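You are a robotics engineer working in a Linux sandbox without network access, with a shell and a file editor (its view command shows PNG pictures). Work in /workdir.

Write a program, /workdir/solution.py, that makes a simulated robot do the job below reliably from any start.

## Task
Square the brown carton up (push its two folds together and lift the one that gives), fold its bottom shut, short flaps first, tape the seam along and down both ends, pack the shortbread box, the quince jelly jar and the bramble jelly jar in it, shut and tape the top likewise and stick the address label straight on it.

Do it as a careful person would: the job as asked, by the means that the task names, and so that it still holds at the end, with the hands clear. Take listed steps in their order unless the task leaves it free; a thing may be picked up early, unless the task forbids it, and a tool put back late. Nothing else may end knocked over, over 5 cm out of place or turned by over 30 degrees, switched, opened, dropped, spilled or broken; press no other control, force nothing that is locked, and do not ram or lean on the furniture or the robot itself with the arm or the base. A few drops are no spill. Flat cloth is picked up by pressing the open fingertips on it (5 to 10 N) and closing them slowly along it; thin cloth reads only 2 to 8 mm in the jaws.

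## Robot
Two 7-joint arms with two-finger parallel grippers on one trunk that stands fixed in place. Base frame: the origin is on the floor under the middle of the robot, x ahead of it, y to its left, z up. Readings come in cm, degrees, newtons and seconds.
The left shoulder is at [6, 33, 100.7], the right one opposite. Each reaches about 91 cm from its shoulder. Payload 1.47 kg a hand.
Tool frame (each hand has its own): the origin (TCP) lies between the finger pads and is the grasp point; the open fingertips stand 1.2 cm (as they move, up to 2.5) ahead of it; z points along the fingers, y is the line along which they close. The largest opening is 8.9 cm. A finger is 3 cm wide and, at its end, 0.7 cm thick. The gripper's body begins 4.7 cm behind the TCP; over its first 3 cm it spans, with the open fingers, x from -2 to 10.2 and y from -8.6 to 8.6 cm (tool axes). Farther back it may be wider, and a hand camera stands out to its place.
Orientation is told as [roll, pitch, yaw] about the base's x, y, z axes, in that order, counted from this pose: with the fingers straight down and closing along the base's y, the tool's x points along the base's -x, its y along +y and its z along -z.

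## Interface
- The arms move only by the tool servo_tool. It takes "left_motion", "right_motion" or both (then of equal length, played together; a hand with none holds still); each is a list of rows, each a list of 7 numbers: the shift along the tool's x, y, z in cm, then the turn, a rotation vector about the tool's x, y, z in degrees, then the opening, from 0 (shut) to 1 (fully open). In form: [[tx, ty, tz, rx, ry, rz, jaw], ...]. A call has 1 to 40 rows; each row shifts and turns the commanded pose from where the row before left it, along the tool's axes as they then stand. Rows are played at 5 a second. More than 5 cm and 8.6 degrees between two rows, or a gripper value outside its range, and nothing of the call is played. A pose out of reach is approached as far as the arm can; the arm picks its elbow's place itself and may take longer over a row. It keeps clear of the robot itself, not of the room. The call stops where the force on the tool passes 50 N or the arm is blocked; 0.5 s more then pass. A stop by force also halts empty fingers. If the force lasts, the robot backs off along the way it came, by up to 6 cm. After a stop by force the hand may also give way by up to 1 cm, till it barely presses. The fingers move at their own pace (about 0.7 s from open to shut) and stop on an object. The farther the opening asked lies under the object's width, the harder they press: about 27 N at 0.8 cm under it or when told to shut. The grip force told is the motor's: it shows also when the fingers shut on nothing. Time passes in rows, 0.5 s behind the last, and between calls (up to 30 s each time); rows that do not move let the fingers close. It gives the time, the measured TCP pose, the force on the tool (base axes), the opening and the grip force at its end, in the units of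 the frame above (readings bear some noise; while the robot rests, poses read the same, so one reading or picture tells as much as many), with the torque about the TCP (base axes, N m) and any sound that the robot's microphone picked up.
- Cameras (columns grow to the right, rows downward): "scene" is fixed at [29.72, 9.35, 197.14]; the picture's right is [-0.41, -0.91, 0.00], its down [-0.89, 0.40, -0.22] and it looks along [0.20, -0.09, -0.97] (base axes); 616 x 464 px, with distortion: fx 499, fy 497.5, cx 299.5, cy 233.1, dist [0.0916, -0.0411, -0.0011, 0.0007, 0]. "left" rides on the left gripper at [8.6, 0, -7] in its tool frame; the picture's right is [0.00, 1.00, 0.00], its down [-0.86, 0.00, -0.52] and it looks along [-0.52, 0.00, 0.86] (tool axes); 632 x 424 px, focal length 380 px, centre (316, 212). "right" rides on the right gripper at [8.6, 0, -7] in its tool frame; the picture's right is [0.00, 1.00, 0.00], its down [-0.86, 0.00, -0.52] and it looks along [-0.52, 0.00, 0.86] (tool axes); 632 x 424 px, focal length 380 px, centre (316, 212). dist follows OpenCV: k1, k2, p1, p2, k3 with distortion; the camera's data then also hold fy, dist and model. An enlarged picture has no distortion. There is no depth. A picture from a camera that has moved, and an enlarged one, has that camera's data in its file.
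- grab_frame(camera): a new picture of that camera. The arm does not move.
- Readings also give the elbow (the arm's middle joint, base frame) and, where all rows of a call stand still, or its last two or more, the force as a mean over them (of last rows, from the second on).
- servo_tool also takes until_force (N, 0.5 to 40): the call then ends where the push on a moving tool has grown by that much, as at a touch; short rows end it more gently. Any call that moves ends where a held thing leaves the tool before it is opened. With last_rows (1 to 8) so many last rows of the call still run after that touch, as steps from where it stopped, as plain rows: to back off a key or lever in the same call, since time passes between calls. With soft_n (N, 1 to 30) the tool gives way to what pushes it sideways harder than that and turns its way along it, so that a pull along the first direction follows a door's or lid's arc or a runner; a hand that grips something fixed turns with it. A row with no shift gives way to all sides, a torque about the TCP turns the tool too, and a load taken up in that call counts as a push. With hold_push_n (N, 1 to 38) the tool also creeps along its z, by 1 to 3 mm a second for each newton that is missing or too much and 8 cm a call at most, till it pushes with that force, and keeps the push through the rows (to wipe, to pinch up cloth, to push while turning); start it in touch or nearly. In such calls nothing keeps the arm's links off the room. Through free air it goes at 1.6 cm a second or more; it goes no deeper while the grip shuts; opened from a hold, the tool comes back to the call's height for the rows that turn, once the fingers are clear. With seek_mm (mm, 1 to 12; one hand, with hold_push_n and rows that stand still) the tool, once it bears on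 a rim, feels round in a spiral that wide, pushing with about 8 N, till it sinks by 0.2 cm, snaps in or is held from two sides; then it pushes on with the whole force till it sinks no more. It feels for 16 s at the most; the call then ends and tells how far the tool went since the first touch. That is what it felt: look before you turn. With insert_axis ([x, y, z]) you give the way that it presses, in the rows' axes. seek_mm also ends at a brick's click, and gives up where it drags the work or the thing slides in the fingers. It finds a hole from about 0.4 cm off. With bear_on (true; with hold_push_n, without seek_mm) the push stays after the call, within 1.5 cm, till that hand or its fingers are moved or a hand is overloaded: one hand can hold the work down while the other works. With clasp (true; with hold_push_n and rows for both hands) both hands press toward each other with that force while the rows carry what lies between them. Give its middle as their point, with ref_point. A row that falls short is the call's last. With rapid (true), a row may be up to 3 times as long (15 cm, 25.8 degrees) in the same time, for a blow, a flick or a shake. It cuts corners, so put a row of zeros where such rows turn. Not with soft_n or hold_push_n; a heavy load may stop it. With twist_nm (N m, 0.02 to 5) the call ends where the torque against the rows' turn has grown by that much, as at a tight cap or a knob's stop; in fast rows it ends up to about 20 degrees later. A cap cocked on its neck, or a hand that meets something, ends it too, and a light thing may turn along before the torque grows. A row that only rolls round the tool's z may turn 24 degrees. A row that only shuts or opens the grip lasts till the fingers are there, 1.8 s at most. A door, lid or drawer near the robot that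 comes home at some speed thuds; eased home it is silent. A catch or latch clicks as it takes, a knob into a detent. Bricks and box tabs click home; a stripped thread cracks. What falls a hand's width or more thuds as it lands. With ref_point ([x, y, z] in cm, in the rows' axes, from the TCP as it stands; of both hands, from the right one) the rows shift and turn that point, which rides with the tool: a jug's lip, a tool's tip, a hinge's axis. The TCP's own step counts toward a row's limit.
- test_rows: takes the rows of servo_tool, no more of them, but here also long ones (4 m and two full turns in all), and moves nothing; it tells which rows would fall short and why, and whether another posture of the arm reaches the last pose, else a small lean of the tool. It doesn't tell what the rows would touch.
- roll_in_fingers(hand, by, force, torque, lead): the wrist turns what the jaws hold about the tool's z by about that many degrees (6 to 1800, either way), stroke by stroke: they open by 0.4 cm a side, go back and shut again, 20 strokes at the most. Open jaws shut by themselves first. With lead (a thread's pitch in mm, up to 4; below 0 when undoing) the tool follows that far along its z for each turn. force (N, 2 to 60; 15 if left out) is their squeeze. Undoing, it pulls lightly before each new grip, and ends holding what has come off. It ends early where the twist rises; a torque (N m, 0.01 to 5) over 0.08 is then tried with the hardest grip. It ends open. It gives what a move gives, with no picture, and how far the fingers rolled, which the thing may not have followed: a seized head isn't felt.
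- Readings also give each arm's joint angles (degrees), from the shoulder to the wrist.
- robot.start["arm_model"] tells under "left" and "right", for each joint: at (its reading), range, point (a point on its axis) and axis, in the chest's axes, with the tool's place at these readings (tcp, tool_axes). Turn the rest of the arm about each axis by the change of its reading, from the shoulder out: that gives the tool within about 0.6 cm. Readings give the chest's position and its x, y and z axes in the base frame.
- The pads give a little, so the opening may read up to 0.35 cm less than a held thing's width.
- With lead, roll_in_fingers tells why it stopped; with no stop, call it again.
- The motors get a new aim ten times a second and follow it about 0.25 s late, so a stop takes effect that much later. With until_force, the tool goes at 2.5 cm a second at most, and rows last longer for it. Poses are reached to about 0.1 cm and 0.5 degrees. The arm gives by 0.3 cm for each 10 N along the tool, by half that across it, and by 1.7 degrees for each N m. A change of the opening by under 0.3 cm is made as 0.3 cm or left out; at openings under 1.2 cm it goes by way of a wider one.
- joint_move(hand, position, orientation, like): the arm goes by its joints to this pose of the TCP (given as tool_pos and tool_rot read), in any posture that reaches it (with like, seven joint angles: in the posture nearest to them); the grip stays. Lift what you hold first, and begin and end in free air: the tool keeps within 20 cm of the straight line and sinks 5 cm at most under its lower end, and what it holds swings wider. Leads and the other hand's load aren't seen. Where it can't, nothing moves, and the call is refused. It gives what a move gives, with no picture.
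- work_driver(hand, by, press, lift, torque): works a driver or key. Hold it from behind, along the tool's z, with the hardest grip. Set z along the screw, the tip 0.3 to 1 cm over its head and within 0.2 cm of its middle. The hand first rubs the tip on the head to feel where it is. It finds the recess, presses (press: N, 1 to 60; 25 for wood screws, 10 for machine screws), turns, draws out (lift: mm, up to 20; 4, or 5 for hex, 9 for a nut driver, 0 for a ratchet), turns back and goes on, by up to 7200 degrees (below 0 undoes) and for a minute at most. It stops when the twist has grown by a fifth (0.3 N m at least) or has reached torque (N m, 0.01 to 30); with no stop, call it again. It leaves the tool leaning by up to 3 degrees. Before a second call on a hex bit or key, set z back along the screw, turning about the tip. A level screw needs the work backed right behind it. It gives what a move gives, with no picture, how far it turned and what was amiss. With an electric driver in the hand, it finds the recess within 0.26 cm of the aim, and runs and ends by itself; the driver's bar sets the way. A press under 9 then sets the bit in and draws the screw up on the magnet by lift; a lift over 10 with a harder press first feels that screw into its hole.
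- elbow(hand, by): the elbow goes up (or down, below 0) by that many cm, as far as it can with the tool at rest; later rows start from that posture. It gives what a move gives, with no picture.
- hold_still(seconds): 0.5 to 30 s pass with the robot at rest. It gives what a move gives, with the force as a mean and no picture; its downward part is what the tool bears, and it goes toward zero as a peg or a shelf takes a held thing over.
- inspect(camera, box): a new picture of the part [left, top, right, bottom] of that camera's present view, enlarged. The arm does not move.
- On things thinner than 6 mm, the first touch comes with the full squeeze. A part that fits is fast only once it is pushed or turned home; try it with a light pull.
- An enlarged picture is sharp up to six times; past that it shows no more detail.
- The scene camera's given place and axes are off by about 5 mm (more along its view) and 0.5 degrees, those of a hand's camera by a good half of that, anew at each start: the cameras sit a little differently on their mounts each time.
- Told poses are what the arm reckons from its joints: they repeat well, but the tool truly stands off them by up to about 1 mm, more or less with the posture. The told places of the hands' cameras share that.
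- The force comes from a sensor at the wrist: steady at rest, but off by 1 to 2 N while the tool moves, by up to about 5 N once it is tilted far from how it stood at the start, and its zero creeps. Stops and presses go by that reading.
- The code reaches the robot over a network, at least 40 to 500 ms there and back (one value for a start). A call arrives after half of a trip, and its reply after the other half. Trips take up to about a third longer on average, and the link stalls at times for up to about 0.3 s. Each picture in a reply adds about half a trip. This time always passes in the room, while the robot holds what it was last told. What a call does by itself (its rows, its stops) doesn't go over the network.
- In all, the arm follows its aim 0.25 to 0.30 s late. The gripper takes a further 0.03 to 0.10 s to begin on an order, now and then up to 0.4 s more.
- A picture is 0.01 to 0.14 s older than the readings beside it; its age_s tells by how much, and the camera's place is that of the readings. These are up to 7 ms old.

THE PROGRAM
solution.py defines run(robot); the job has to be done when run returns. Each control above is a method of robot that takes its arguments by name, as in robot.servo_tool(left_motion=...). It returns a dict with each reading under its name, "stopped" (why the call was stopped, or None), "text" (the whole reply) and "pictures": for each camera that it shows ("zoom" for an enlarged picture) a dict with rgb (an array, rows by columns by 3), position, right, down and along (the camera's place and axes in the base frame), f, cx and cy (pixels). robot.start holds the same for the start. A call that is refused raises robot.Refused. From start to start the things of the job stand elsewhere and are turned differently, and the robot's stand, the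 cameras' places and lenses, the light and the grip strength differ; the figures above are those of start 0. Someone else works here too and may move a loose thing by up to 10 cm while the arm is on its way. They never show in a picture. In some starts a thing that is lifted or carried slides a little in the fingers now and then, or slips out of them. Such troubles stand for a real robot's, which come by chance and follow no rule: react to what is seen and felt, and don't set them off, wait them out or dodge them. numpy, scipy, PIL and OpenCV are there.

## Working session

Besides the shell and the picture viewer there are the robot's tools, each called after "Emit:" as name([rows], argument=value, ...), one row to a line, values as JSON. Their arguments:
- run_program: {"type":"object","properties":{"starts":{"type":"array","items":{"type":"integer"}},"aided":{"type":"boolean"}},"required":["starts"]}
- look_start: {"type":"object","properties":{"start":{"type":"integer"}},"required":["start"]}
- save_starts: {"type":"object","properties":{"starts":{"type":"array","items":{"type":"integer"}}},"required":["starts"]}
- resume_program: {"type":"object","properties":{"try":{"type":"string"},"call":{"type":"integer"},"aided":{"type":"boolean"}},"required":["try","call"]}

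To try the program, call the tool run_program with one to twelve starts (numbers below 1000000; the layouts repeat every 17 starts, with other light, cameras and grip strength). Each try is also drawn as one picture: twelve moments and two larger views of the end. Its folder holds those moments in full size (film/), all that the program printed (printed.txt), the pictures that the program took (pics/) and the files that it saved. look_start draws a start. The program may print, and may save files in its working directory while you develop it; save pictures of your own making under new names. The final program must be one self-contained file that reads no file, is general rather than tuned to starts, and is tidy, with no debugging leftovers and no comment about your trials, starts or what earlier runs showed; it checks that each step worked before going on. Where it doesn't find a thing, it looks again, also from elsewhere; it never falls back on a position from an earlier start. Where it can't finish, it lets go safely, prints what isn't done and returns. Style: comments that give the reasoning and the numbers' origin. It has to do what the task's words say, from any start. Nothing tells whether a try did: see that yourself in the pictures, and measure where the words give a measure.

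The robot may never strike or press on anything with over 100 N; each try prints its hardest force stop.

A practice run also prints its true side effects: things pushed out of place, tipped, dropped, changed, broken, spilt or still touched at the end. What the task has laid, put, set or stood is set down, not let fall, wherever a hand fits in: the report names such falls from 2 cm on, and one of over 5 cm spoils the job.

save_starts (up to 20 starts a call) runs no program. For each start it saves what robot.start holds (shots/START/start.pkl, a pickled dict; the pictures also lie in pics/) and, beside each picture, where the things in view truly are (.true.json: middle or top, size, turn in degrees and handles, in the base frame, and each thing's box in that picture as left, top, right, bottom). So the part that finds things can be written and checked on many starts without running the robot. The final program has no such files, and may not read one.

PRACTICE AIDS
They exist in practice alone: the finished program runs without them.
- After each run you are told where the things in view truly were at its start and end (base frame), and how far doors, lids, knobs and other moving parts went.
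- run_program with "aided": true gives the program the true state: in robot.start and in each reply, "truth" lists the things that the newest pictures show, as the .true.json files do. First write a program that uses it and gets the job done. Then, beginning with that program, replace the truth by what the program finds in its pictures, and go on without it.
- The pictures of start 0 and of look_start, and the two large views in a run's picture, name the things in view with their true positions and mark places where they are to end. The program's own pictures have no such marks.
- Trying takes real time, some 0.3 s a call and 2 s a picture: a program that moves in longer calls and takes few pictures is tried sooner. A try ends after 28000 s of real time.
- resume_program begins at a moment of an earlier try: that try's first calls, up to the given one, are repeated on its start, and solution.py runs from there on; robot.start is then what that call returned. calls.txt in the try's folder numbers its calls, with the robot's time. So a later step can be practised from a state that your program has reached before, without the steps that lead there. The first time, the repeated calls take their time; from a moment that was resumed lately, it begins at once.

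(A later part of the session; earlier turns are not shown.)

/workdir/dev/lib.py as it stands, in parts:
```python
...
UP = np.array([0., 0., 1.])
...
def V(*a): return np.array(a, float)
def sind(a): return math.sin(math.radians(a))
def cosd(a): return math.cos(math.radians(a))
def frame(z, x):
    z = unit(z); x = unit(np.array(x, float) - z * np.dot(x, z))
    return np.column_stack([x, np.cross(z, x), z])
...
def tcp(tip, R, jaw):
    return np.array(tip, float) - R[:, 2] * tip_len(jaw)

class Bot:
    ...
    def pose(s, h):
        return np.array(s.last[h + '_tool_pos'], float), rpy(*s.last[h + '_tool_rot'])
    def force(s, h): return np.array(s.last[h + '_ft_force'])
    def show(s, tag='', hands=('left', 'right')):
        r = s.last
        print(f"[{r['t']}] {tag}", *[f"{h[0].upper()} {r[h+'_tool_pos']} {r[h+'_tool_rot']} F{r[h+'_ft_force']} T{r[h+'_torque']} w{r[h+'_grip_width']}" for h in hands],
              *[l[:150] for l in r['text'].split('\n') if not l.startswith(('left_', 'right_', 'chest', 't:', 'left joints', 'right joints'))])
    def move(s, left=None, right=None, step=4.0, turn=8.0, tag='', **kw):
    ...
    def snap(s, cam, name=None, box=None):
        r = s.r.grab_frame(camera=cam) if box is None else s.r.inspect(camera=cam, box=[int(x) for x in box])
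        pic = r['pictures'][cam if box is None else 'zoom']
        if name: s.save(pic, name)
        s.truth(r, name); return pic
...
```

Emit:
run_program(starts=[0], aided=true)

```text
start 0: the program ran to its end; ended at 30 s after 16 calls; force stops 0; side effects: none; picture: runs/009_start0/film.png
truly, at the start (base frame, cm): brown carton middle [69.4, 10.8, 74.2], turned -93.0 degrees; shortbread box middle [64.6, 41.2, 76.2], turned -163.0 degrees; brown carton inside top [65.5, 11.0, 80.3], turned -93.0 degrees; quince jelly jar middle [55.6, 31.9, 77.0], turned -65.0 degrees; bramble jelly jar middle [71.6, 27.9, 77.0], turned -4.0 degrees; address label middle [62.9, -43.2, 81.5], turned -75.0 degrees; brown carton back bottom flap middle [61.3, -0.9, 75.0], turned to 0.0 degrees (shut 90.0, open 0.0); brown carton back wall middle [68.9, -1.2, 75.0], turned to 178.0 degrees (shut 90.0, open 0.0); brown carton front bottom flap middle [61.8, 11.1, 74.2], turned to 0.0 degrees (shut 90.0, open 0.0); brown carton left bottom flap middle [62.4, 15.6, 74.8], turned to 0.0 degrees (shut 90.0, open 0.0); red tape gun middle [71.9, -23.8, 76.9], turned 5.0 degrees; brown carton back top flap middle [76.5, -1.5, 75.0], turned to 0.0 degrees (shut 90.0, open 0.0)
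truly, at the end (base frame, cm): brown carton middle [66.7, 9.8, 74.2], turned -90.0 degrees; shortbread box middle [64.6, 41.2, 76.2], turned -163.0 degrees; brown carton inside top [62.7, 9.8, 80.3], turned -90.0 degrees; quince jelly jar middle [55.6, 31.9, 77.0], turned -65.0 degrees; bramble jelly jar middle [71.6, 27.9, 77.0], turned -4.0 degrees; address label middle [62.9, -43.2, 81.5], turned -75.0 degrees; brown carton left wall middle [66.7, 15.0, 77.3], turned to 27.2 degrees (shut 90.0, open 0.0); brown carton left bottom flap middle [59.4, 15.1, 77.3], turned to 0.0 degrees (shut 90.0, open 0.0); brown carton left top flap middle [73.9, 15.0, 77.3], turned to 0.0 degrees (shut 90.0, open 0.0); red tape gun middle [71.9, -23.8, 76.9], turned 5.0 degrees; brown carton right wall middle [66.6, -6.2, 76.9], turned to 27.2 degrees (shut 90.0, open 0.0); brown carton right bottom flap middle [59.3, -6.1, 77.0], turned to 1.1 degrees (shut 90.0, open 0.0); brown carton back wall middle [66.6, -0.9, 80.0], turned to 152.8 degrees (shut 90.0, open 0.0); brown carton front bottom flap middle [59.0, 9.8, 74.2], turned to 0.2 degrees (shut 90.0, open 0.0); brown carton right top flap middle [73.8, -6.2, 76.9], turned to -0.0 degrees (shut 90.0, open 0.0); brown carton back bottom flap middle [59.0, -0.8, 80.1], turned to -0.3 degrees (shut 90.0, open 0.0)
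truly, parts that move: brown carton back bottom flap turns from 90 (shut) to 0 (open) degrees: 0 at the start, -0.4 to 0 on the way, -0.3 at the end; brown carton back wall turns from 90 (shut) to 0 (open) degrees: 178 at the start, 110.9 to 178 on the way, 152.8 at the end; brown carton front bottom flap turns from 90 (shut) to 0 (open) degrees: 0 at the start, 0 to 0.2 on the way, 0.2 at the end; brown carton left bottom flap turns from 90 (shut) to 0 (open) degrees: 0 at the start, 0 to 0 on the way, 0 at the end; brown carton back top flap turns from 90 (shut) to 0 (open) degrees: 0 at the start, 0 to 0 on the way, 0 at the end; brown carton left wall turns from 90 (shut) to 0 (open) degrees: 2 at the start, 2 to 69.1 on the way, 27.2 at the end; brown carton left top flap turns from 90 (shut) to 0 (open) degrees: 0 at the start, 0 to 0 on the way, 0 at the end; brown carton front top flap turns from 90 (shut) to 0 (open) degrees: 0 at the start, 0 to 0.2 on the way, 0.2 at the end
, 87.3] F[0.4, 0.3, -0.2] T[-0.06, 0.05, 0.0] w4.48
[12.7]  L [70.02, 22.79, 76.54] [0.0, 0.2, -92.1] F[0.3, 5.0, 0.5] T[0.15, 0.02, -0.14] w4.44 R [68.53, -13.15, 76.52] [-0.2, 0.3, 87.3] F[-0.4, -5.0, 1.3] T[-0.08, 0.07, 0.13] w4.48
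[13.9]  L [70.07, 22.77, 76.55] [-0.1, 0.7, -92.1] F[0.1, 10.7, 1.0] T[0.26, 0.0, -0.26] w4.44 R [68.65, -13.12, 76.52] [-0.2, 0.8, 87.3] F[-1.1, -11.0, 2.3] T[-0.18, 0.08, 0.29] w4.48
[15.2]  L [70.08, 22.77, 76.56] [-0.1, 1.2, -91.9] F[0.5, 16.6, 1.5] T[0.36, 0.04, -0.33] w4.44 R [68.78, -13.08, 76.51] [0.0, 1.3, 87.3] F[-1.9, -17.0, 3.0] T[-0.29, 0.09, 0.46] w4.48
[16.5]  L [70.12, 22.78, 76.6] [-0.1, 1.7, -91.8] F[-0.2, 22.9, 2.6] T[0.45, 0.0, -0.49] w4.44 R [68.91, -13.05, 76.52] [0.1, 1.8, 87.3] F[-2.7, -23.2, 4.8] T[-0.37, 0.15, 0.61] w4.52
[20.0]  L [70.04, 23.31, 76.53] [-0.1, 1.1, -91.9] F[0.9, 15.8, 0.0] T[0.3, -0.01, -0.29] w4.44 R [68.8, -12.07, 82.06] [0.1, 1.4, 87.3] F[-0.8, -16.8, 2.3] T[-0.34, 0.09, 0.45] w4.48
   TRUTH sq30 ([69.6, 11.5, 75.9], -92.0, 10, [21.0, 9.1, 0.4]) {'bbf': 0.0, 'btf': 0.0, 'bw': 178.0, 'fbf': 0.0, 'ftf': 0.0, 'lbf': 0.0, 'ltf': 0.0, 'lw': 2.0}
[23.1]  L [65.6, 20.05, 76.52] [0.2, -6.8, -86.8] F[5.2, 30.3, -9.9] T[0.45, 0.39, 0.77] w4.52 R [65.83, -13.02, 86.53] [-0.4, -9.1, 89.4] F[-2.3, -26.3, 11.8] T[0.53, 0.22, 0.29] w5.04
   TRUTH sq70 ([66.4, 8.4, 79.1], -86.0, 27, [21.0, 9.1, 0.4]) {'bbf': -0.1, 'btf': 0.0, 'bw': 178.0, 'fbf': 0.0, 'ftf': 0.0, 'lbf': 0.0, 'ltf': 0.0, 'lw': 2.0}
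[25.9]  L [65.61, 19.01, 76.62] [-0.3, -12.1, -87.5] F[4.1, 26.2, -3.4] T[-1.78, 0.33, 0.22] w4.44 R [65.71, -6.66, 86.58] [-0.2, -10.4, 90.1] F[-4.6, -28.0, 6.9] T[0.82, 0.07, 0.89] w4.8
   TRUTH sq100 ([66.3, 6.5, 77.1], -87.0, 13, [21.0, 9.1, 0.4]) {'bbf': -0.4, 'btf': -0.0, 'bw': 110.9, 'fbf': 0.2, 'ftf': 0.0, 'lbf': 0.0, 'ltf': 0.0, 'lw': 69.1, 'rbf': 6.4, 'rtf': -0.0}
[27.7]  L [65.18, 17.83, 76.61] [-0.4, -10.8, -88.7] F[0.5, 1.3, -0.3] T[0.06, 0.06, 0.04] w4.44 R [65.21, -8.33, 86.54] [-0.1, -10.1, 90.0] F[-0.3, -1.7, 1.0] T[0.07, 0.01, 0.05] w4.52 stopped in row 3 (right hand): the held thing left the tool; the commanded pose is now the measured one
[29.5]  L [64.98, 19.52, 96.35] [0.2, -0.1, -90.0] F[0.4, 0.0, -0.2] T[0.0, 0.05, 0.0] w4.44 R [64.98, -19.36, 96.41] [-0.2, 0.1, 89.8] F[0.2, 0.0, 0.0] T[-0.01, 0.03, 0.0] w4.4
   TRUTH sqend ([66.7, 9.8, 74.2], -90.0, 0, [21.0, 9.1, 0.4]) {'bbf': -0.3, 'btf': 0.0, 'bw': 152.8, 'fbf': 0.2, 'ftf': 0.2, 'lbf': 0.0, 'ltf': 0.0, 'lw': 27.2, 'rbf': 1.1}
```

```bash
cd /workdir/dev && cat > e9.py <<'EOF'
def run(robot):
    b = Bot(robot); b.verbose = False
    j = .5; c = V(69.5, 11.0, 74.0); e = V(cosd(-92.3), sind(-92.3), 0)
    def hand(side, a, z, tilt):
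        # a: place of the finger's inner edge at the fold's height, z: lowest corner over the table
        o = e * side; R = frame(-UP * cosd(tilt) - o * sind(tilt), o)
        return (tcp(c + e * a + UP * (z + max(0, 3 * sind(tilt))) + R[:, 0] * 1.5, R, j), R, j)
    for tl, tr, F, zl in [(0, 0, 25, .1), (5, -5, 25, .1), (5, -5, 15, .1), (5, -10, 25, .1), (0, -8, 25, .1), (5, 0, 25, .1), (8, -8, 25, .1), (5, -5, 32, .1), (5, -5, 25, .25), (5, -5, 8, .1)]:
        pre = F * .103
        b.move(left=[hand(-1, -11.2, zl, tl)], right=[hand(1, 23.2, .1, tr)])
        b.move(left=[hand(-1, -10.5 + pre, zl, tl)], right=[hand(1, 22.5 - pre, .1, tr)], step=.6)
        b.show(f'== {tl} {tr} {F} {zl}')
        b.move(left=[hand(-1, -10.5 + pre, zl, tl)], right=[hand(1, 22.4 - pre, 2.2, tr)], step=.4)
        b.show(); b.snap('scene')
        b.move(left=[hand(-1, -10.5 + pre, zl, tl), hand(-1, -11.2, zl, tl)], right=[hand(1, 22.5 - pre, .1, tr), hand(1, 23.2, .1, tr)], step=.6)
EOF
cat lib.py e9.py > ../solution.py
```

```text
(no output)
```

Emit:
resume_program(try="009_start0", call=3, aided=true)

```text
start 0: the program ran to its end; ended at 88 s after 50 calls; force stops 0; side effects: none; picture: runs/010_start0/film.png
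truly, at the start (base frame, cm): brown carton middle [69.4, 10.8, 74.2], turned -93.0 degrees; shortbread box middle [64.6, 41.2, 76.2], turned -163.0 degrees; brown carton inside top [65.5, 11.0, 80.3], turned -93.0 degrees; quince jelly jar middle [55.6, 31.9, 77.0], turned -65.0 degrees; bramble jelly jar middle [71.6, 27.9, 77.0], turned -4.0 degrees; address label middle [62.9, -43.2, 81.5], turned -75.0 degrees; brown carton back bottom flap middle [61.3, -0.9, 75.0], turned to 0.0 degrees (shut 90.0, open 0.0); brown carton back wall middle [68.9, -1.2, 75.0], turned to 178.0 degrees (shut 90.0, open 0.0); brown carton front bottom flap middle [61.8, 11.1, 74.2], turned to 0.0 degrees (shut 90.0, open 0.0); brown carton left bottom flap middle [62.4, 15.6, 74.8], turned to 0.0 degrees (shut 90.0, open 0.0); red tape gun middle [71.9, -23.8, 76.9], turned 5.0 degrees; brown carton back top flap middle [76.5, -1.5, 75.0], turned to 0.0 degrees (shut 90.0, open 0.0)
truly, at the end (base frame, cm): brown carton middle [69.4, 11.1, 74.2], turned -93.0 degrees; shortbread box middle [64.6, 41.2, 76.2], turned -163.0 degrees; brown carton inside top [65.4, 11.3, 80.3], turned -93.0 degrees; quince jelly jar middle [55.6, 31.9, 77.0], turned -65.0 degrees; bramble jelly jar middle [71.6, 28.0, 77.0], turned -3.0 degrees; address label middle [62.9, -43.2, 81.5], turned -75.0 degrees; brown carton right wall middle [68.6, -5.4, 74.4], turned to 2.0 degrees (shut 90.0, open 0.0); brown carton left wall middle [69.6, 15.6, 74.8], turned to 2.0 degrees (shut 90.0, open 0.0); brown carton right top flap middle [75.9, -5.7, 74.4], turned to -0.0 degrees (shut 90.0, open 0.0); brown carton left top flap middle [76.8, 15.3, 74.8], turned to 0.0 degrees (shut 90.0, open 0.0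); brown carton right bottom flap middle [61.4, -5.0, 74.4], turned to -0.0 degrees (shut 90.0, open 0.0); brown carton left bottom flap middle [62.3, 16.0, 74.8], turned to 0.0 degrees (shut 90.0, open 0.0); red tape gun middle [71.9, -23.8, 76.9], turned 5.0 degrees; brown carton back wall middle [68.8, -0.8, 75.0], turned to 178.0 degrees (shut 90.0, open 0.0); brown carton back top flap middle [76.4, -1.2, 75.0], turned to 0.0 degrees (shut 90.0, open 0.0); brown carton back bottom flap middle [61.2, -0.5, 75.0], turned to 0.0 degrees (shut 90.0, open 0.0)
truly, parts that move: brown carton back bottom flap turns from 90 (shut) to 0 (open) degrees: 0 at the start, 0 to 0 on the way, 0 at the end; brown carton back wall turns from 90 (shut) to 0 (open) degrees: 178 at the start, 168.4 to 178 on the way, 178 at the end; brown carton front bottom flap turns from 90 (shut) to 0 (open) degrees: 0 at the start, 0 to 0.1 on the way, 0.1 at the end; brown carton left bottom flap turns from 90 (shut) to 0 (open) degrees: 0 at the start, 0 to 0 on the way, 0 at the end; brown carton back top flap turns from 90 (shut) to 0 (open) degrees: 0 at the start, 0 to 0 on the way, 0 at the end; brown carton left wall turns from 90 (shut) to 0 (open) degrees: 2 at the start, 2 to 11.6 on the way, 2 at the end; brown carton left top flap turns from 90 (shut) to 0 (open) degrees: 0 at the start, 0 to 0 on the way, 0 at the end; brown carton front top flap turns from 90 (shut) to 0 (open) degrees: 0 at the start, 0 to 0.1 on the way, 0.1 at the end
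 [70.31, 23.22, 76.64] [0.1, -2.9, -91.8] F[1.1, 25.8, 2.8] T[0.5, 0.08, -0.39] w4.44 R [69.04, -12.62, 78.34] [0.2, 2.3, 87.6] F[-1.0, -25.8, 0.8] T[-0.55, 0.03, 0.46] w4.48
   TRUTH None ([69.7, 11.2, 74.7], -92.0, 3, [21.0, 9.1, 0.4]) {'bbf': 0.0, 'btf': 0.0, 'bw': 178.0, 'fbf': 0.1, 'ftf': 0.0, 'lbf': 0.0, 'ltf': 0.0, 'lw': 2.0}
[61.8] == 8 -8 25 0.1 L [70.23, 23.3, 76.68] [0.0, -5.9, -91.7] F[1.3, 25.1, 1.4] T[0.48, 0.15, -0.35] w4.44 R [69.07, -12.5, 76.69] [0.2, 10.0, 87.5] F[-2.6, -25.3, 3.9] T[-0.36, 0.04, 0.52] w4.48
[63.6]  L [70.23, 23.35, 76.65] [0.0, -5.8, -91.6] F[1.2, 25.2, 0.9] T[0.53, 0.06, -0.34] w4.44 R [69.09, -12.37, 78.62] [0.3, 10.1, 87.6] F[-1.3, -24.7, 1.1] T[-0.45, 0.01, 0.53] w4.48
   TRUTH None ([69.7, 11.2, 74.8], -92.0, 3, [21.0, 9.1, 0.4]) {'bbf': 0.0, 'btf': 0.0, 'bw': 178.0, 'fbf': 0.1, 'ftf': 0.0, 'lbf': 0.0, 'ltf': 0.0, 'lw': 2.0}
[70.1] == 5 -5 32 0.1 L [70.3, 23.26, 76.66] [0.0, -2.2, -91.6] F[0.1, 32.6, 3.2] T[0.7, 0.07, -0.56] w4.44 R [69.2, -12.47, 76.68] [0.0, 7.6, 87.4] F[-3.6, -33.6, 5.8] T[-0.5, 0.06, 0.72] w4.48
[71.9]  L [70.31, 23.29, 76.65] [0.0, -2.1, -91.6] F[1.0, 33.0, 2.7] T[0.7, 0.11, -0.56] w4.44 R [69.19, -12.38, 78.46] [0.1, 7.9, 87.5] F[-1.5, -33.4, 1.6] T[-0.55, -0.03, 0.71] w4.48
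   TRUTH None ([69.8, 11.3, 74.7], -92.0, 3, [21.0, 9.1, 0.4]) {'bbf': 0.0, 'btf': 0.0, 'bw': 178.0, 'fbf': 0.1, 'ftf': 0.1, 'lbf': 0.0, 'ltf': 0.0, 'lw': 2.0}
[77.6] == 5 -5 25 0.25 L [70.21, 23.26, 76.77] [0.0, -2.7, -91.7] F[0.4, 25.7, 2.7] T[0.48, 0.08, -0.35] w4.44 R [69.06, -12.53, 76.63] [0.0, 7.1, 87.5] F[-3.2, -25.9, 4.4] T[-0.36, 0.04, 0.55] w4.48
[79.4]  L [70.24, 23.31, 76.77] [0.0, -2.6, -91.7] F[1.2, 26.1, 2.1] T[0.48, 0.11, -0.38] w4.44 R [69.12, -12.39, 78.57] [0.0, 7.3, 87.6] F[-0.8, -25.7, 1.5] T[-0.41, 0.01, 0.53] w4.48
   TRUTH None ([69.7, 11.2, 74.8], -92.0, 3, [21.0, 9.1, 0.4]) {'bbf': 0.0, 'btf': 0.0, 'bw': 178.0, 'fbf': 0.1, 'ftf': 0.1, 'lbf': 0.0, 'ltf': 0.0, 'lw': 2.0}
[84.2] == 5 -5 8 0.1 L [70.06, 23.29, 76.61] [0.0, -4.1, -92.0] F[0.3, 9.3, 1.1] T[0.17, 0.02, -0.1] w4.44 R [68.75, -12.61, 76.61] [0.0, 5.8, 87.5] F[-0.8, -9.1, 1.7] T[-0.13, 0.05, 0.15] w4.48
[86.1]  L [70.06, 23.29, 76.61] [0.0, -4.1, -92.1] F[0.5, 9.3, 0.8] T[0.19, 0.0, -0.12] w4.44 R [68.73, -12.53, 78.57] [0.0, 5.9, 87.5] F[-0.7, -9.4, 0.1] T[-0.16, 0.0, 0.18] w4.48
   TRUTH None ([69.4, 11.2, 74.8], -92.0, 3, [21.0, 9.1, 0.4]) {'bbf': 0.0, 'btf': 0.0, 'bw': 178.0, 'fbf': 0.1, 'ftf': 0.1, 'lbf': 0.0, 'ltf': 0.0, 'lw': 2.0}
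```

```bash
cd /workdir; sed 's/T\[[^]]*\]//g' runs/010_start0/printed.txt | cut -c1-230
```

```text
[14.0] == 0 0 25 0.1 L [70.2, 22.95, 76.51] [0.1, 2.2, -91.8] F[0.4, 26.1, 2.6]  w4.44 R [69.01, -12.78, 76.58] [0.2, 2.2, 87.7] F[-3.5, -26.0, 5.1]  w4.52
[15.9]  L [70.23, 22.98, 76.49] [0.0, 2.2, -91.7] F[0.6, 26.3, 2.1]  w4.44 R [69.02, -12.63, 78.44] [0.2, 2.5, 87.6] F[-2.0, -25.1, 1.8]  w4.48
   TRUTH None ([69.7, 11.1, 74.2], -92.0, 0, [21.0, 9.1, 0.4]) {'bbf': 0.0, 'btf': 0.0, 'bw': 169.2, 'fbf': 0.0, 'ftf': 0.0, 'lbf': 0.0, 'ltf': 0.0, 'lw': 10.8}
[22.3] == 5 -5 25 0.1 L [70.17, 23.05, 76.6] [0.2, -3.0, -91.8] F[-0.2, 25.2, 2.8]  w4.44 R [69.0, -12.75, 76.7] [0.2, 6.8, 87.5] F[-2.9, -25.4, 4.8]  w4.48
[24.1]  L [70.21, 23.06, 76.6] [0.2, -2.9, -91.9] F[0.3, 25.5, 2.7]  w4.44 R [68.97, -12.64, 78.5] [0.2, 7.0, 87.4] F[-1.0, -25.2, 1.2]  w4.48
   TRUTH None ([69.7, 11.0, 74.7], -92.0, 3, [21.0, 9.1, 0.4]) {'bbf': 0.0, 'btf': 0.0, 'bw': 178.0, 'fbf': 0.1, 'ftf': 0.0, 'lbf': 0.0, 'ltf': 0.0, 'lw': 2.0}
[30.0] == 5 -5 15 0.1 L [70.17, 23.17, 76.63] [0.1, -3.8, -92.0] F[0.4, 15.1, 1.0]  w4.44 R [68.89, -12.66, 76.65] [0.0, 6.1, 87.4] F[-1.9, -15.3, 2.4]  w4.48
[31.9]  L [70.19, 23.2, 76.62] [0.1, -3.7, -92.0] F[0.9, 15.5, 0.8]  w4.44 R [68.9, -12.57, 78.55] [0.1, 6.2, 87.5] F[-0.8, -15.2, 0.4]  w4.48
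   TRUTH None ([69.7, 11.1, 74.8], -92.0, 3, [21.0, 9.1, 0.4]) {'bbf': 0.0, 'btf': 0.0, 'bw': 178.0, 'fbf': 0.1, 'ftf': 0.0, 'lbf': 0.0, 'ltf': 0.0, 'lw': 2.0}
[37.1] == 5 -10 25 0.1 L [70.21, 23.26, 76.63] [0.0, -2.8, -91.6] F[0.4, 25.4, 2.2]  w4.44 R [69.12, -12.39, 76.79] [0.0, 12.1, 87.5] F[-3.2, -27.2, 5.9]  w4.48
[38.9]  L [70.23, 23.3, 76.62] [0.0, -2.7, -91.7] F[0.8, 26.0, 2.2]  w4.44 R [69.09, -12.25, 78.6] [0.0, 12.2, 87.5] F[-0.7, -25.9, 1.4]  w4.48
   TRUTH None ([69.8, 11.2, 74.7], -92.0, 3, [21.0, 9.1, 0.4]) {'bbf': 0.0, 'btf': 0.0, 'bw': 178.0, 'fbf': 0.1, 'ftf': 0.0, 'lbf': 0.0, 'ltf': 0.0, 'lw': 2.0}
[45.3] == 0 -8 25 0.1 L [70.15, 23.13, 76.55] [0.0, 2.2, -91.7] F[0.3, 26.9, 3.0]  w4.44 R [69.05, -12.41, 76.67] [0.1, 10.4, 87.6] F[-3.2, -27.6, 5.5]  w4.48
[47.2]  L [70.17, 23.17, 76.54] [0.0, 2.3, -91.7] F[0.7, 27.4, 2.8]  w4.44 R [69.02, -12.18, 78.68] [0.1, 10.5, 87.6] F[-2.3, -26.6, 2.8]  w4.48
   TRUTH None ([69.7, 11.2, 74.2], -92.0, 0, [21.0, 9.1, 0.4]) {'bbf': 0.0, 'btf': 0.0, 'bw': 168.4, 'fbf': 0.1, 'ftf': 0.0, 'lbf': 0.0, 'ltf': 0.0, 'lw': 11.6}
[53.6] == 5 0 25 0.1 L [70.28, 23.18, 76.65] [0.1, -3.0, -91.8] F[0.6, 25.2, 3.0]  w4.44 R [69.04, -12.76, 76.56] [0.1, 2.0, 87.7] F[-2.5, -26.1, 4.2]  w4.48
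[55.4]  L [70.31, 23.22, 76.64] [0.1, -2.9, -91.8] F[1.1, 25.8, 2.8]  w4.44 R [69.04, -12.62, 78.34] [0.2, 2.3, 87.6] F[-1.0, -25.8, 0.8]  w4.48
   TRUTH None ([69.7, 11.2, 74.7], -92.0, 3, [21.0, 9.1, 0.4]) {'bbf': 0.0, 'btf': 0.0, 'bw': 178.0, 'fbf': 0.1, 'ftf': 0.0, 'lbf': 0.0, 'ltf': 0.0, 'lw': 2.0}
[61.8] == 8 -8 25 0.1 L [70.23, 23.3, 76.68] [0.0, -5.9, -91.7] F[1.3, 25.1, 1.4]  w4.44 R [69.07, -12.5, 76.69] [0.2, 10.0, 87.5] F[-2.6, -25.3, 3.9]  w4.48
[63.6]  L [70.23, 23.35, 76.65] [0.0, -5.8, -91.6] F[1.2, 25.2, 0.9]  w4.44 R [69.09, -12.37, 78.62] [0.3, 10.1, 87.6] F[-1.3, -24.7, 1.1]  w4.48
   TRUTH None ([69.7, 11.2, 74.8], -92.0, 3, [21.0, 9.1, 0.4]) {'bbf': 0.0, 'btf': 0.0, 'bw': 178.0, 'fbf': 0.1, 'ftf': 0.0, 'lbf': 0.0, 'ltf': 0.0, 'lw': 2.0}
[70.1] == 5 -5 32 0.1 L [70.3, 23.26, 76.66] [0.0, -2.2, -91.6] F[0.1, 32.6, 3.2]  w4.44 R [69.2, -12.47, 76.68] [0.0, 7.6, 87.4] F[-3.6, -33.6, 5.8]  w4.48
[71.9]  L [70.31, 23.29, 76.65] [0.0, -2.1, -91.6] F[1.0, 33.0, 2.7]  w4.44 R [69.19, -12.38, 78.46] [0.1, 7.9, 87.5] F[-1.5, -33.4, 1.6]  w4.48
   TRUTH None ([69.8, 11.3, 74.7], -92.0, 3, [21.0, 9.1, 0.4]) {'bbf': 0.0, 'btf': 0.0, 'bw': 178.0, 'fbf': 0.1, 'ftf': 0.1, 'lbf': 0.0, 'ltf': 0.0, 'lw': 2.0}
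[77.6] == 5 -5 25 0.25 L [70.21, 23.26, 76.77] [0.0, -2.7, -91.7] F[0.4, 25.7, 2.7]  w4.44 R [69.06, -12.53, 76.63] [0.0, 7.1, 87.5] F[-3.2, -25.9, 4.4]  w4.48
[79.4]  L [70.24, 23.31, 76.77] [0.0, -2.6, -91.7] F[1.2, 26.1, 2.1]  w4.44 R [69.12, -12.39, 78.57] [0.0, 7.3, 87.6] F[-0.8, -25.7, 1.5]  w4.48
   TRUTH None ([69.7, 11.2, 74.8], -92.0, 3, [21.0, 9.1, 0.4]) {'bbf': 0.0, 'btf': 0.0, 'bw': 178.0, 'fbf': 0.1, 'ftf': 0.1, 'lbf': 0.0, 'ltf': 0.0, 'lw': 2.0}
[84.2] == 5 -5 8 0.1 L [70.06, 23.29, 76.61] [0.0, -4.1, -92.0] F[0.3, 9.3, 1.1]  w4.44 R [68.75, -12.61, 76.61] [0.0, 5.8, 87.5] F[-0.8, -9.1, 1.7]  w4.48
[86.1]  L [70.06, 23.29, 76.61] [0.0, -4.1, -92.1] F[0.5, 9.3, 0.8]  w4.44 R [68.73, -12.53, 78.57] [0.0, 5.9, 87.5] F[-0.7, -9.4, 0.1]  w4.48
   TRUTH None ([69.4, 11.2, 74.8], -92.0, 3, [21.0, 9.1, 0.4]) {'bbf': 0.0, 'btf': 0.0, 'bw': 178.0, 'fbf': 0.1, 'ftf': 0.1, 'lbf': 0.0, 'ltf': 0.0, 'lw': 2.0}
```

```bash
cd /workdir/dev && python3 - <<'EOF'
s=open('e9.py').read()
import re
s=re.sub(r"in \[\(0, 0, 25, \.1\).*\]:", "in [(-4, 0, 25, .1), (-4, 0, 15, .1), (-8, 0, 15, .1), (-8, -8, 15, .1), (-8, 5, 15, .1), (-8, 0, 8, .1), (-15, 0, 15, .1), (-15, 0, 8, .1), (-8, 0, 20, .25), (-8, 0, 20, 0)]:", s)
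s=s.replace("b.show(f'== {tl} {tr} {F} {zl}')","print(tl,tr,F,zl, b.force('left'), b.force('right'))").replace("b.show(); ","")
open('e9.py','w').write(s)
EOF
cat lib.py e9.py > ../solution.py
```

```text
(no output)
```

Emit:
resume_program(try="009_start0", call=3, aided=true)

```text
start 0: the program ran to its end; ended at 79 s after 50 calls; force stops 0; side effects: none; picture: runs/011_start0/film.png
truly, at the start (base frame, cm): brown carton middle [69.4, 10.8, 74.2], turned -93.0 degrees; shortbread box middle [64.6, 41.2, 76.2], turned -163.0 degrees; brown carton inside top [65.5, 11.0, 80.3], turned -93.0 degrees; quince jelly jar middle [55.6, 31.9, 77.0], turned -65.0 degrees; bramble jelly jar middle [71.6, 27.9, 77.0], turned -4.0 degrees; address label middle [62.9, -43.2, 81.5], turned -75.0 degrees; brown carton back bottom flap middle [61.3, -0.9, 75.0], turned to 0.0 degrees (shut 90.0, open 0.0); brown carton back wall middle [68.9, -1.2, 75.0], turned to 178.0 degrees (shut 90.0, open 0.0); brown carton front bottom flap middle [61.8, 11.1, 74.2], turned to 0.0 degrees (shut 90.0, open 0.0); brown carton left bottom flap middle [62.4, 15.6, 74.8], turned to 0.0 degrees (shut 90.0, open 0.0); red tape gun middle [71.9, -23.8, 76.9], turned 5.0 degrees; brown carton back top flap middle [76.5, -1.5, 75.0], turned to 0.0 degrees (shut 90.0, open 0.0)
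truly, at the end (base frame, cm): brown carton middle [69.3, 11.0, 74.2], turned -92.0 degrees; shortbread box middle [64.6, 41.2, 76.2], turned -163.0 degrees; brown carton inside top [65.3, 11.1, 80.3], turned -92.0 degrees; quince jelly jar middle [55.6, 31.9, 77.0], turned -65.0 degrees; bramble jelly jar middle [71.6, 27.9, 77.0], turned -4.0 degrees; address label middle [62.9, -43.2, 81.5], turned -75.0 degrees; brown carton left wall middle [69.5, 15.5, 74.8], turned to 2.0 degrees (shut 90.0, open 0.0); brown carton right wall middle [68.7, -5.5, 74.4], turned to 2.0 degrees (shut 90.0, open 0.0); brown carton left top flap middle [76.7, 15.2, 74.8], turned to 0.0 degrees (shut 90.0, open 0.0); brown carton left bottom flap middle [62.2, 15.8, 74.8], turned to 0.0 degrees (shut 90.0, open 0.0); brown carton right top flap middle [75.9, -5.8, 74.4], turned to -0.0 degrees (shut 90.0, open 0.0); red tape gun middle [71.9, -23.8, 76.9], turned 5.0 degrees; brown carton right bottom flap middle [61.4, -5.2, 74.4], turned to 0.0 degrees (shut 90.0, open 0.0); brown carton back wall middle [68.8, -1.0, 75.0], turned to 178.0 degrees (shut 90.0, open 0.0); brown carton front top flap middle [76.9, 10.7, 74.2], turned to 0.1 degrees (shut 90.0, open 0.0); brown carton back top flap middle [76.5, -1.3, 75.0], turned to 0.0 degrees (shut 90.0, open 0.0)
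truly, parts that move: brown carton back bottom flap turns from 90 (shut) to 0 (open) degrees: 0 at the start, 0 to 0 on the way, 0 at the end; brown carton back wall turns from 90 (shut) to 0 (open) degrees: 178 at the start, 178 to 178 on the way, 178 at the end; brown carton front bottom flap turns from 90 (shut) to 0 (open) degrees: 0 at the start, 0 to 0.1 on the way, 0.1 at the end; brown carton left bottom flap turns from 90 (shut) to 0 (open) degrees: 0 at the start, 0 to 0 on the way, 0 at the end; brown carton back top flap turns from 90 (shut) to 0 (open) degrees: 0 at the start, 0 to 0 on the way, 0 at the end; brown carton left wall turns from 90 (shut) to 0 (open) degrees: 2 at the start, 2 to 2 on the way, 2 at the end; brown carton left top flap turns from 90 (shut) to 0 (open) degrees: 0 at the start, 0 to 0 on the way, 0 at the end; brown carton front top flap turns from 90 (shut) to 0 (open) degrees: 0 at the start, 0 to 0.1 on the way, 0.1 at the end
-4 0 25 0.1 [ 0.6 24.8  2.3] [ -3.  -25.9   4.5]
   TRUTH None ([69.7, 11.1, 74.7], -92.0, 3, [21.0, 9.1, 0.4]) {'bbf': 0.0, 'btf': 0.0, 'bw': 178.0, 'fbf': 0.0, 'ftf': 0.0, 'lbf': 0.0, 'ltf': 0.0, 'lw': 2.0}
-4 0 15 0.1 [ 1.  14.8  1.2] [ -0.4 -14.8   1.7]
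   TRUTH None ([69.5, 11.1, 74.8], -92.0, 3, [21.0, 9.1, 0.4]) {'bbf': 0.0, 'btf': 0.0, 'bw': 178.0, 'fbf': 0.1, 'ftf': 0.0, 'lbf': 0.0, 'ltf': 0.0, 'lw': 2.0}
-8 0 15 0.1 [ 1.1 15.2  1.7] [ -2.7 -16.6   4. ]
   TRUTH None ([69.4, 11.0, 74.7], -92.0, 3, [21.0, 9.1, 0.4]) {'bbf': 0.0, 'btf': 0.0, 'bw': 178.0, 'fbf': 0.1, 'ftf': 0.0, 'lbf': 0.0, 'ltf': 0.0, 'lw': 2.0}
-8 -8 15 0.1 [ 0.9 15.9  1.7] [ -1.  -16.    3.8]
   TRUTH None ([69.4, 11.1, 74.8], -92.0, 3, [21.0, 9.1, 0.4]) {'bbf': 0.0, 'btf': 0.0, 'bw': 178.0, 'fbf': 0.1, 'ftf': 0.0, 'lbf': 0.0, 'ltf': 0.0, 'lw': 2.0}
-8 5 15 0.1 [ 0.6 15.3  1.5] [ -1.7 -14.9   2.7]
   TRUTH None ([69.4, 11.0, 74.8], -92.0, 3, [21.0, 9.1, 0.4]) {'bbf': 0.0, 'btf': 0.0, 'bw': 178.0, 'fbf': 0.1, 'ftf': 0.0, 'lbf': 0.0, 'ltf': 0.0, 'lw': 2.0}
-8 0 8 0.1 [0.6 8.8 0.7] [-1.3 -9.   1.3]
   TRUTH None ([69.4, 11.0, 74.8], -92.0, 3, [21.0, 9.1, 0.4]) {'bbf': 0.0, 'btf': 0.0, 'bw': 178.0, 'fbf': 0.1, 'ftf': 0.0, 'lbf': 0.0, 'ltf': 0.0, 'lw': 2.0}
-15 0 15 0.1 [ 1.1 15.3  1.3] [ -2.3 -15.8   2.5]
   TRUTH None ([69.4, 11.0, 74.8], -92.0, 3, [21.0, 9.1, 0.4]) {'bbf': 0.0, 'btf': 0.0, 'bw': 178.0, 'fbf': 0.1, 'ftf': 0.0, 'lbf': 0.0, 'ltf': 0.0, 'lw': 2.0}
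-15 0 8 0.1 [1.  8.7 0.7] [-1.6 -9.4  1.6]
   TRUTH None ([69.3, 11.0, 74.8], -92.0, 3, [21.0, 9.1, 0.4]) {'bbf': 0.0, 'btf': 0.0, 'bw': 178.0, 'fbf': 0.1, 'ftf': 0.0, 'lbf': 0.0, 'ltf': 0.0, 'lw': 2.0}
-8 0 20 0.25 [ 1.  20.4  1.9] [ -3.5 -21.3   4.3]
   TRUTH None ([69.5, 11.1, 74.7], -92.0, 3, [21.0, 9.1, 0.4]) {'bbf': 0.0, 'btf': 0.0, 'bw': 178.0, 'fbf': 0.1, 'ftf': 0.0, 'lbf': 0.0, 'ltf': 0.0, 'lw': 2.0}
-8 0 20 0 [ 0.8 20.2  1.8] [ -2.7 -20.2   4.1]
   TRUTH None ([69.5, 11.1, 74.7], -92.0, 3, [21.0, 9.1, 0.4]) {'bbf': 0.0, 'btf': 0.0, 'bw': 178.0, 'fbf': 0.1, 'ftf': 0.1, 'lbf': 0.0, 'ltf': 0.0, 'lw': 2.0}
```

```bash
cd /workdir/dev && python3 - <<'EOF'
s=open('e9.py').read()
import re
s=re.sub(r"in \[\(-4, 0, 25, \.1\).*\]:", "in [(0, 0, 20, .1), (0, 0, 30, .1), (0, 0, 36, .1), (0, 0, 30, .25), (-4, 0, 30, .1), (-4, 0, 36, .1), (-8, 0, 36, .1), (3, 0, 36, .1), (6, 0, 36, .1), (0, 6, 30, .1), (0, -8, 20, .1), (0, -15, 20, .1), (0, 0, 20, 0)]:", s)
s=s.replace("b.force('left'), b.force('right'))","b.force('left'), b.force('right'), b.last['left_tool_pos'], b.last['left_tool_rot'])").replace("b.snap('scene')", "b.r.grab_frame and print('    ->', [t['now'] for t in b.r.grab_frame(camera='scene')['truth'] if t['name'].endswith('wall')])")
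open('e9.py','w').write(s)
EOF
cat lib.py e9.py > ../solution.py
```

```text
(no output)
```

Emit:
resume_program(try="009_start0", call=3, aided=true)

```text
start 0: the program ran to its end; ended at 121 s after 65 calls; force stops 0; side effects: parcel back is still touched; picture: runs/012_start0/film.png
truly, at the start (base frame, cm): brown carton middle [69.4, 10.8, 74.2], turned -93.0 degrees; shortbread box middle [64.6, 41.2, 76.2], turned -163.0 degrees; brown carton inside top [65.5, 11.0, 80.3], turned -93.0 degrees; quince jelly jar middle [55.6, 31.9, 77.0], turned -65.0 degrees; bramble jelly jar middle [71.6, 27.9, 77.0], turned -4.0 degrees; address label middle [62.9, -43.2, 81.5], turned -75.0 degrees; brown carton back bottom flap middle [61.3, -0.9, 75.0], turned to 0.0 degrees (shut 90.0, open 0.0); brown carton back wall middle [68.9, -1.2, 75.0], turned to 178.0 degrees (shut 90.0, open 0.0); brown carton front bottom flap middle [61.8, 11.1, 74.2], turned to 0.0 degrees (shut 90.0, open 0.0); brown carton left bottom flap middle [62.4, 15.6, 74.8], turned to 0.0 degrees (shut 90.0, open 0.0); red tape gun middle [71.9, -23.8, 76.9], turned 5.0 degrees; brown carton back top flap middle [76.5, -1.5, 75.0], turned to 0.0 degrees (shut 90.0, open 0.0)
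truly, at the end (base frame, cm): brown carton middle [70.0, 3.2, 74.5], turned -92.0 degrees; shortbread box middle [64.6, 41.2, 76.2], turned -163.0 degrees; brown carton inside top [66.1, 3.1, 80.7], turned -92.0 degrees; quince jelly jar middle [55.6, 31.9, 77.0], turned -65.0 degrees; bramble jelly jar middle [71.6, 27.9, 77.0], turned -3.0 degrees; address label middle [62.9, -43.2, 81.5], turned -75.0 degrees; brown carton right wall middle [69.3, -13.4, 74.2], turned to 2.0 degrees (shut 90.0, open 0.0); brown carton back wall middle [69.5, -8.9, 74.9], turned to 178.0 degrees (shut 90.0, open 0.0); brown carton right bottom flap middle [62.1, -13.0, 74.2], turned to 0.2 degrees (shut 90.0, open 0.0); brown carton right top flap middle [76.6, -13.6, 74.2], turned to 0.1 degrees (shut 90.0, open 0.0); brown carton back bottom flap middle [61.9, -8.5, 74.9], turned to 0.0 degrees (shut 90.0, open 0.0); brown carton back top flap middle [77.2, -9.2, 74.9], turned to 0.0 degrees (shut 90.0, open 0.0); red tape gun middle [71.9, -25.5, 76.9], turned 0.0 degrees; brown carton left wall middle [70.2, 7.6, 75.3], turned to 2.0 degrees (shut 90.0, open 0.0); brown carton left bottom flap middle [63.0, 7.9, 75.3], turned to 0.0 degrees (shut 90.0, open 0.0); brown carton front bottom flap middle [62.4, 3.5, 74.6], turned to 0.3 degrees (shut 90.0, open 0.0)
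truly, parts that move: brown carton back bottom flap turns from 90 (shut) to 0 (open) degrees: 0 at the start, 0 to 0 on the way, 0 at the end; brown carton back wall turns from 90 (shut) to 0 (open) degrees: 178 at the start, 168.9 to 178 on the way, 178 at the end; brown carton front bottom flap turns from 90 (shut) to 0 (open) degrees: 0 at the start, 0 to 0.3 on the way, 0.3 at the end; brown carton left bottom flap turns from 90 (shut) to 0 (open) degrees: 0 at the start, 0 to 0 on the way, 0 at the end; brown carton back top flap turns from 90 (shut) to 0 (open) degrees: 0 at the start, 0 to 0 on the way, 0 at the end; brown carton left wall turns from 90 (shut) to 0 (open) degrees: 2 at the start, 2 to 11.2 on the way, 2 at the end; brown carton left top flap turns from 90 (shut) to 0 (open) degrees: 0 at the start, 0 to 0 on the way, 0 at the end; brown carton front top flap turns from 90 (shut) to 0 (open) degrees: 0 at the start, 0 to 0.1 on the way, 0.1 at the end
far: 2 stopped in row 11 (left hand): the arm was blocked (hand on something outside); the commanded pose is now the measured one
    -> [5.1, 174.9]
0 0 30 0.25 [ 0.8 30.4  2.3] [ -3.6 -31.3   5.4] [70.18, 22.99, 76.64] [0.0, 2.3, -91.5]
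    -> [10.7, 169.3]
-4 0 30 0.1 [ 0.8 31.4  3. ] [ -3.5 -31.7   5.3] [70.21, 22.85, 76.65] [0.0, 6.3, -91.4]
    -> [2.0, 178.0]
[56.0]  L [70.29, 22.89, 76.6] [0.0, 7.2, -91.4] F[0.3, 0.4, -0.1] T[0.01, 0.04, -0.01] w4.44 R [69.27, -12.77, 76.58] [0.3, 2.7, 87.8] F[0.0, -0.4, 0.4] T[-0.02, 0.03, 0.01] w4.48 stops so far: 3 stopped in row 8 (left hand): the arm was blocked (hand on something outside); the commanded pose is now the measured one
-4 0 36 0.1 [ 0.3  0.4 -0.1] [ 0.  -0.4  0.4] [70.29, 22.89, 76.6] [0.0, 7.2, -91.4]
[59.3]  L [70.27, 22.86, 76.6] [-0.1, 7.4, -91.7] F[0.0, 0.9, 0.2] T[-0.04, 0.06, 0.0] w4.44 R [69.16, -12.72, 78.06] [0.3, 3.0, 87.7] F[-0.3, -0.6, -0.6] T[-0.03, -0.06, 0.01] w4.44 stops so far: 4 stopped in row 11 (left hand): the arm was blocked (hand on something outside); the commanded pose is now the measured one
    -> [2.0, 178.0]
[66.9]  L [70.21, 22.75, 76.68] [-0.1, 11.0, -91.3] F[0.6, 0.2, -0.2] T[0.04, 0.11, 0.01] w4.44 R [69.34, -12.79, 76.52] [0.2, 2.8, 87.7] F[-0.1, -0.6, 0.0] T[-0.01, 0.03, 0.01] w4.48 stops so far: 5 stopped in row 8 (left hand): the arm was blocked (hand on something outside); the commanded pose is now the measured one
-8 0 36 0.1 [ 0.6  0.2 -0.2] [-0.1 -0.6  0. ] [70.21, 22.75, 76.68] [-0.1, 11.0, -91.3]
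[70.2]  L [70.27, 22.69, 76.67] [-0.1, 11.2, -91.5] F[-0.3, 0.6, 0.2] T[-0.03, 0.0, 0.0] w4.44 R [69.27, -12.81, 78.12] [0.2, 3.0, 87.5] F[0.3, -0.8, -0.4] T[0.03, 0.01, 0.0] w4.44 stops so far: 6 stopped in row 11 (left hand): the arm was blocked (hand on something outside); the commanded pose is now the measured one
    -> [2.0, 178.0]
3 0 36 0.1 [-0.4  8.7  0.2] [-0.8 -6.4  9.8] [69.88, 20.25, 76.47] [-0.1, -2.9, -91.6]
    -> [178.0, 2.0]
6 0 36 0.1 [-0.2  0.5  0.4] [ 0.1 -3.5  9.6] [69.84, 19.49, 76.52] [0.0, -6.1, -91.8]
    -> [178.0, 2.0]
0 6 30 0.1 [ 0.1  0.4 -0.1] [-1.  -3.8  9.5] [69.85, 19.91, 76.39] [-0.1, -0.4, -92.1]
    -> [178.0, 2.0]
0 -8 20 0.1 [ 0.4  0.2 -0.2] [ 0.  -3.5 10. ] [69.93, 20.98, 76.46] [-0.1, -0.4, -92.1]
    -> [178.0, 2.0]
0 -15 20 0.1 [0.5 0.2 0.1] [-0.3 -3.8 10.3] [69.91, 20.99, 76.44] [-0.1, -0.4, -92.1]
    -> [178.0, 2.0]
0 0 20 0 [0.2 1.4 2.3] [-1.1 -3.8 10. ] [69.91, 21.04, 76.38] [0.0, -0.3, -92.1]
    -> [178.0, 2.0]
```

```bash
cd /workdir; head -9 runs/012_start0/printed.txt | cut -c1-330
```

```text
0 0 20 0.1 [ 0.7 19.4  1.6] [ -2.2 -20.2   3.6] [70.13, 22.94, 76.53] [0.1, 1.8, -91.8]
    -> [2.0, 178.0]
0 0 30 0.1 [ 1.  29.9  2.6] [ -3.7 -30.9   5.6] [70.16, 22.97, 76.53] [0.0, 2.7, -91.6]
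    -> [11.2, 168.9]
[29.6]  L [70.25, 23.0, 76.54] [0.0, 3.7, -91.7] F[0.1, -0.2, 0.2] T[0.02, 0.02, 0.0] w4.44 R [69.21, -12.77, 76.64] [0.4, 3.3, 88.0] F[0.1, -0.1, 0.3] T[-0.02, 0.01, 0.0] w4.48 stops so far: 1 stopped in row 8 (left hand): the arm was blocked (hand on something outside); the commanded pose is now the measured one
0 0 36 0.1 [ 0.1 -0.2  0.2] [ 0.1 -0.1  0.3] [70.25, 23.0, 76.54] [0.0, 3.7, -91.7]
[33.0]  L [70.33, 23.07, 76.48] [-0.2, 2.6, -91.6] F[0.4, 0.9, 0.7] T[0.0, 0.08, -0.02] w4.44 R [69.33, -12.65, 78.33] [0.1, 2.9, 87.7] F[0.2, -1.0, -0.5] T[-0.08, 0.01, 0.02] w4.44 stops so far: 2 stopped in row 11 (left hand): the arm was blocked (hand on something outside); the commanded pose is now the measured one
    -> [5.1, 174.9]
0 0 30 0.25 [ 0.8 30.4  2.3] [ -3.6 -31.3   5.4] [70.18, 22.99, 76.64] [0.0, 2.3, -91.5]
```

```bash
cd /workdir/dev && cat > e9.py <<'EOF'
def run(robot):
    b = Bot(robot); b.verbose = False
    j = .5; c = V(69.5, 11.0, 74.0); e = V(cosd(-92.3), sind(-92.3), 0)
    def hand(side, a, z, tilt):
        o = e * side; R = frame(-UP * cosd(tilt) - o * sind(tilt), o)
        return (tcp(c + e * a + UP * z + R[:, 0] * 1.5, R, j), R, j)
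    def corner(h):
        p, R = b.pose(h); q = p + R @ V(-1.5, 0, 2.39); return round(q[2] - 74, 2), b.last[h + '_tool_rot'][1]
    for tl, hl, tr, hr, F in [(6, .27, 10, .87, 18), (6, .27, 10, .75, 18), (6, .27, 10, 1.0, 18), (6, .38, 10, .87, 18), (4, .18, 10, .87, 18), (0, .1, 10, .87, 18), (6, .27, 10, .87, 12), (0, .1, 10, .87, 12), (2, .1, 2, .2, 18), (0, .1, 2, .2, 18), (6, .27, 10, .87, 28), (6, .27, 10, .6, 28)]:
        pre = F * .103
        b.move(left=[hand(-1, -11.2, hl + .1, tl)], right=[hand(1, 23.2, hr, tr)])
        b.move(left=[hand(-1, -10.9, hl, tl)], right=[hand(1, 22.9, hr, tr)])
        b.move(left=[hand(-1, -10.5 + pre, hl, tl)], right=[hand(1, 22.5 - pre, hr, tr)], step=.6)
        print(tl, hl, tr, hr, F, b.force('left'), b.force('right'), corner('left'), corner('right'), end=' ')
        b.move(left=[hand(-1, -10.5 + pre, hl, tl)], right=[hand(1, 22.4 - pre, 2.2 + hr, tr)], step=.4)
        print('    ->', [t['now'] for t in b.r.grab_frame(camera='scene')['truth'] if t['name'].endswith('wall')])
        b.move(left=[hand(-1, -10.5 + pre, hl, tl), hand(-1, -11.2, hl, tl)], right=[hand(1, 22.5 - pre, hr, tr), hand(1, 23.2, hr, tr)], step=.6)
EOF
cat lib.py e9.py > ../solution.py
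```

```text
(no output)
```

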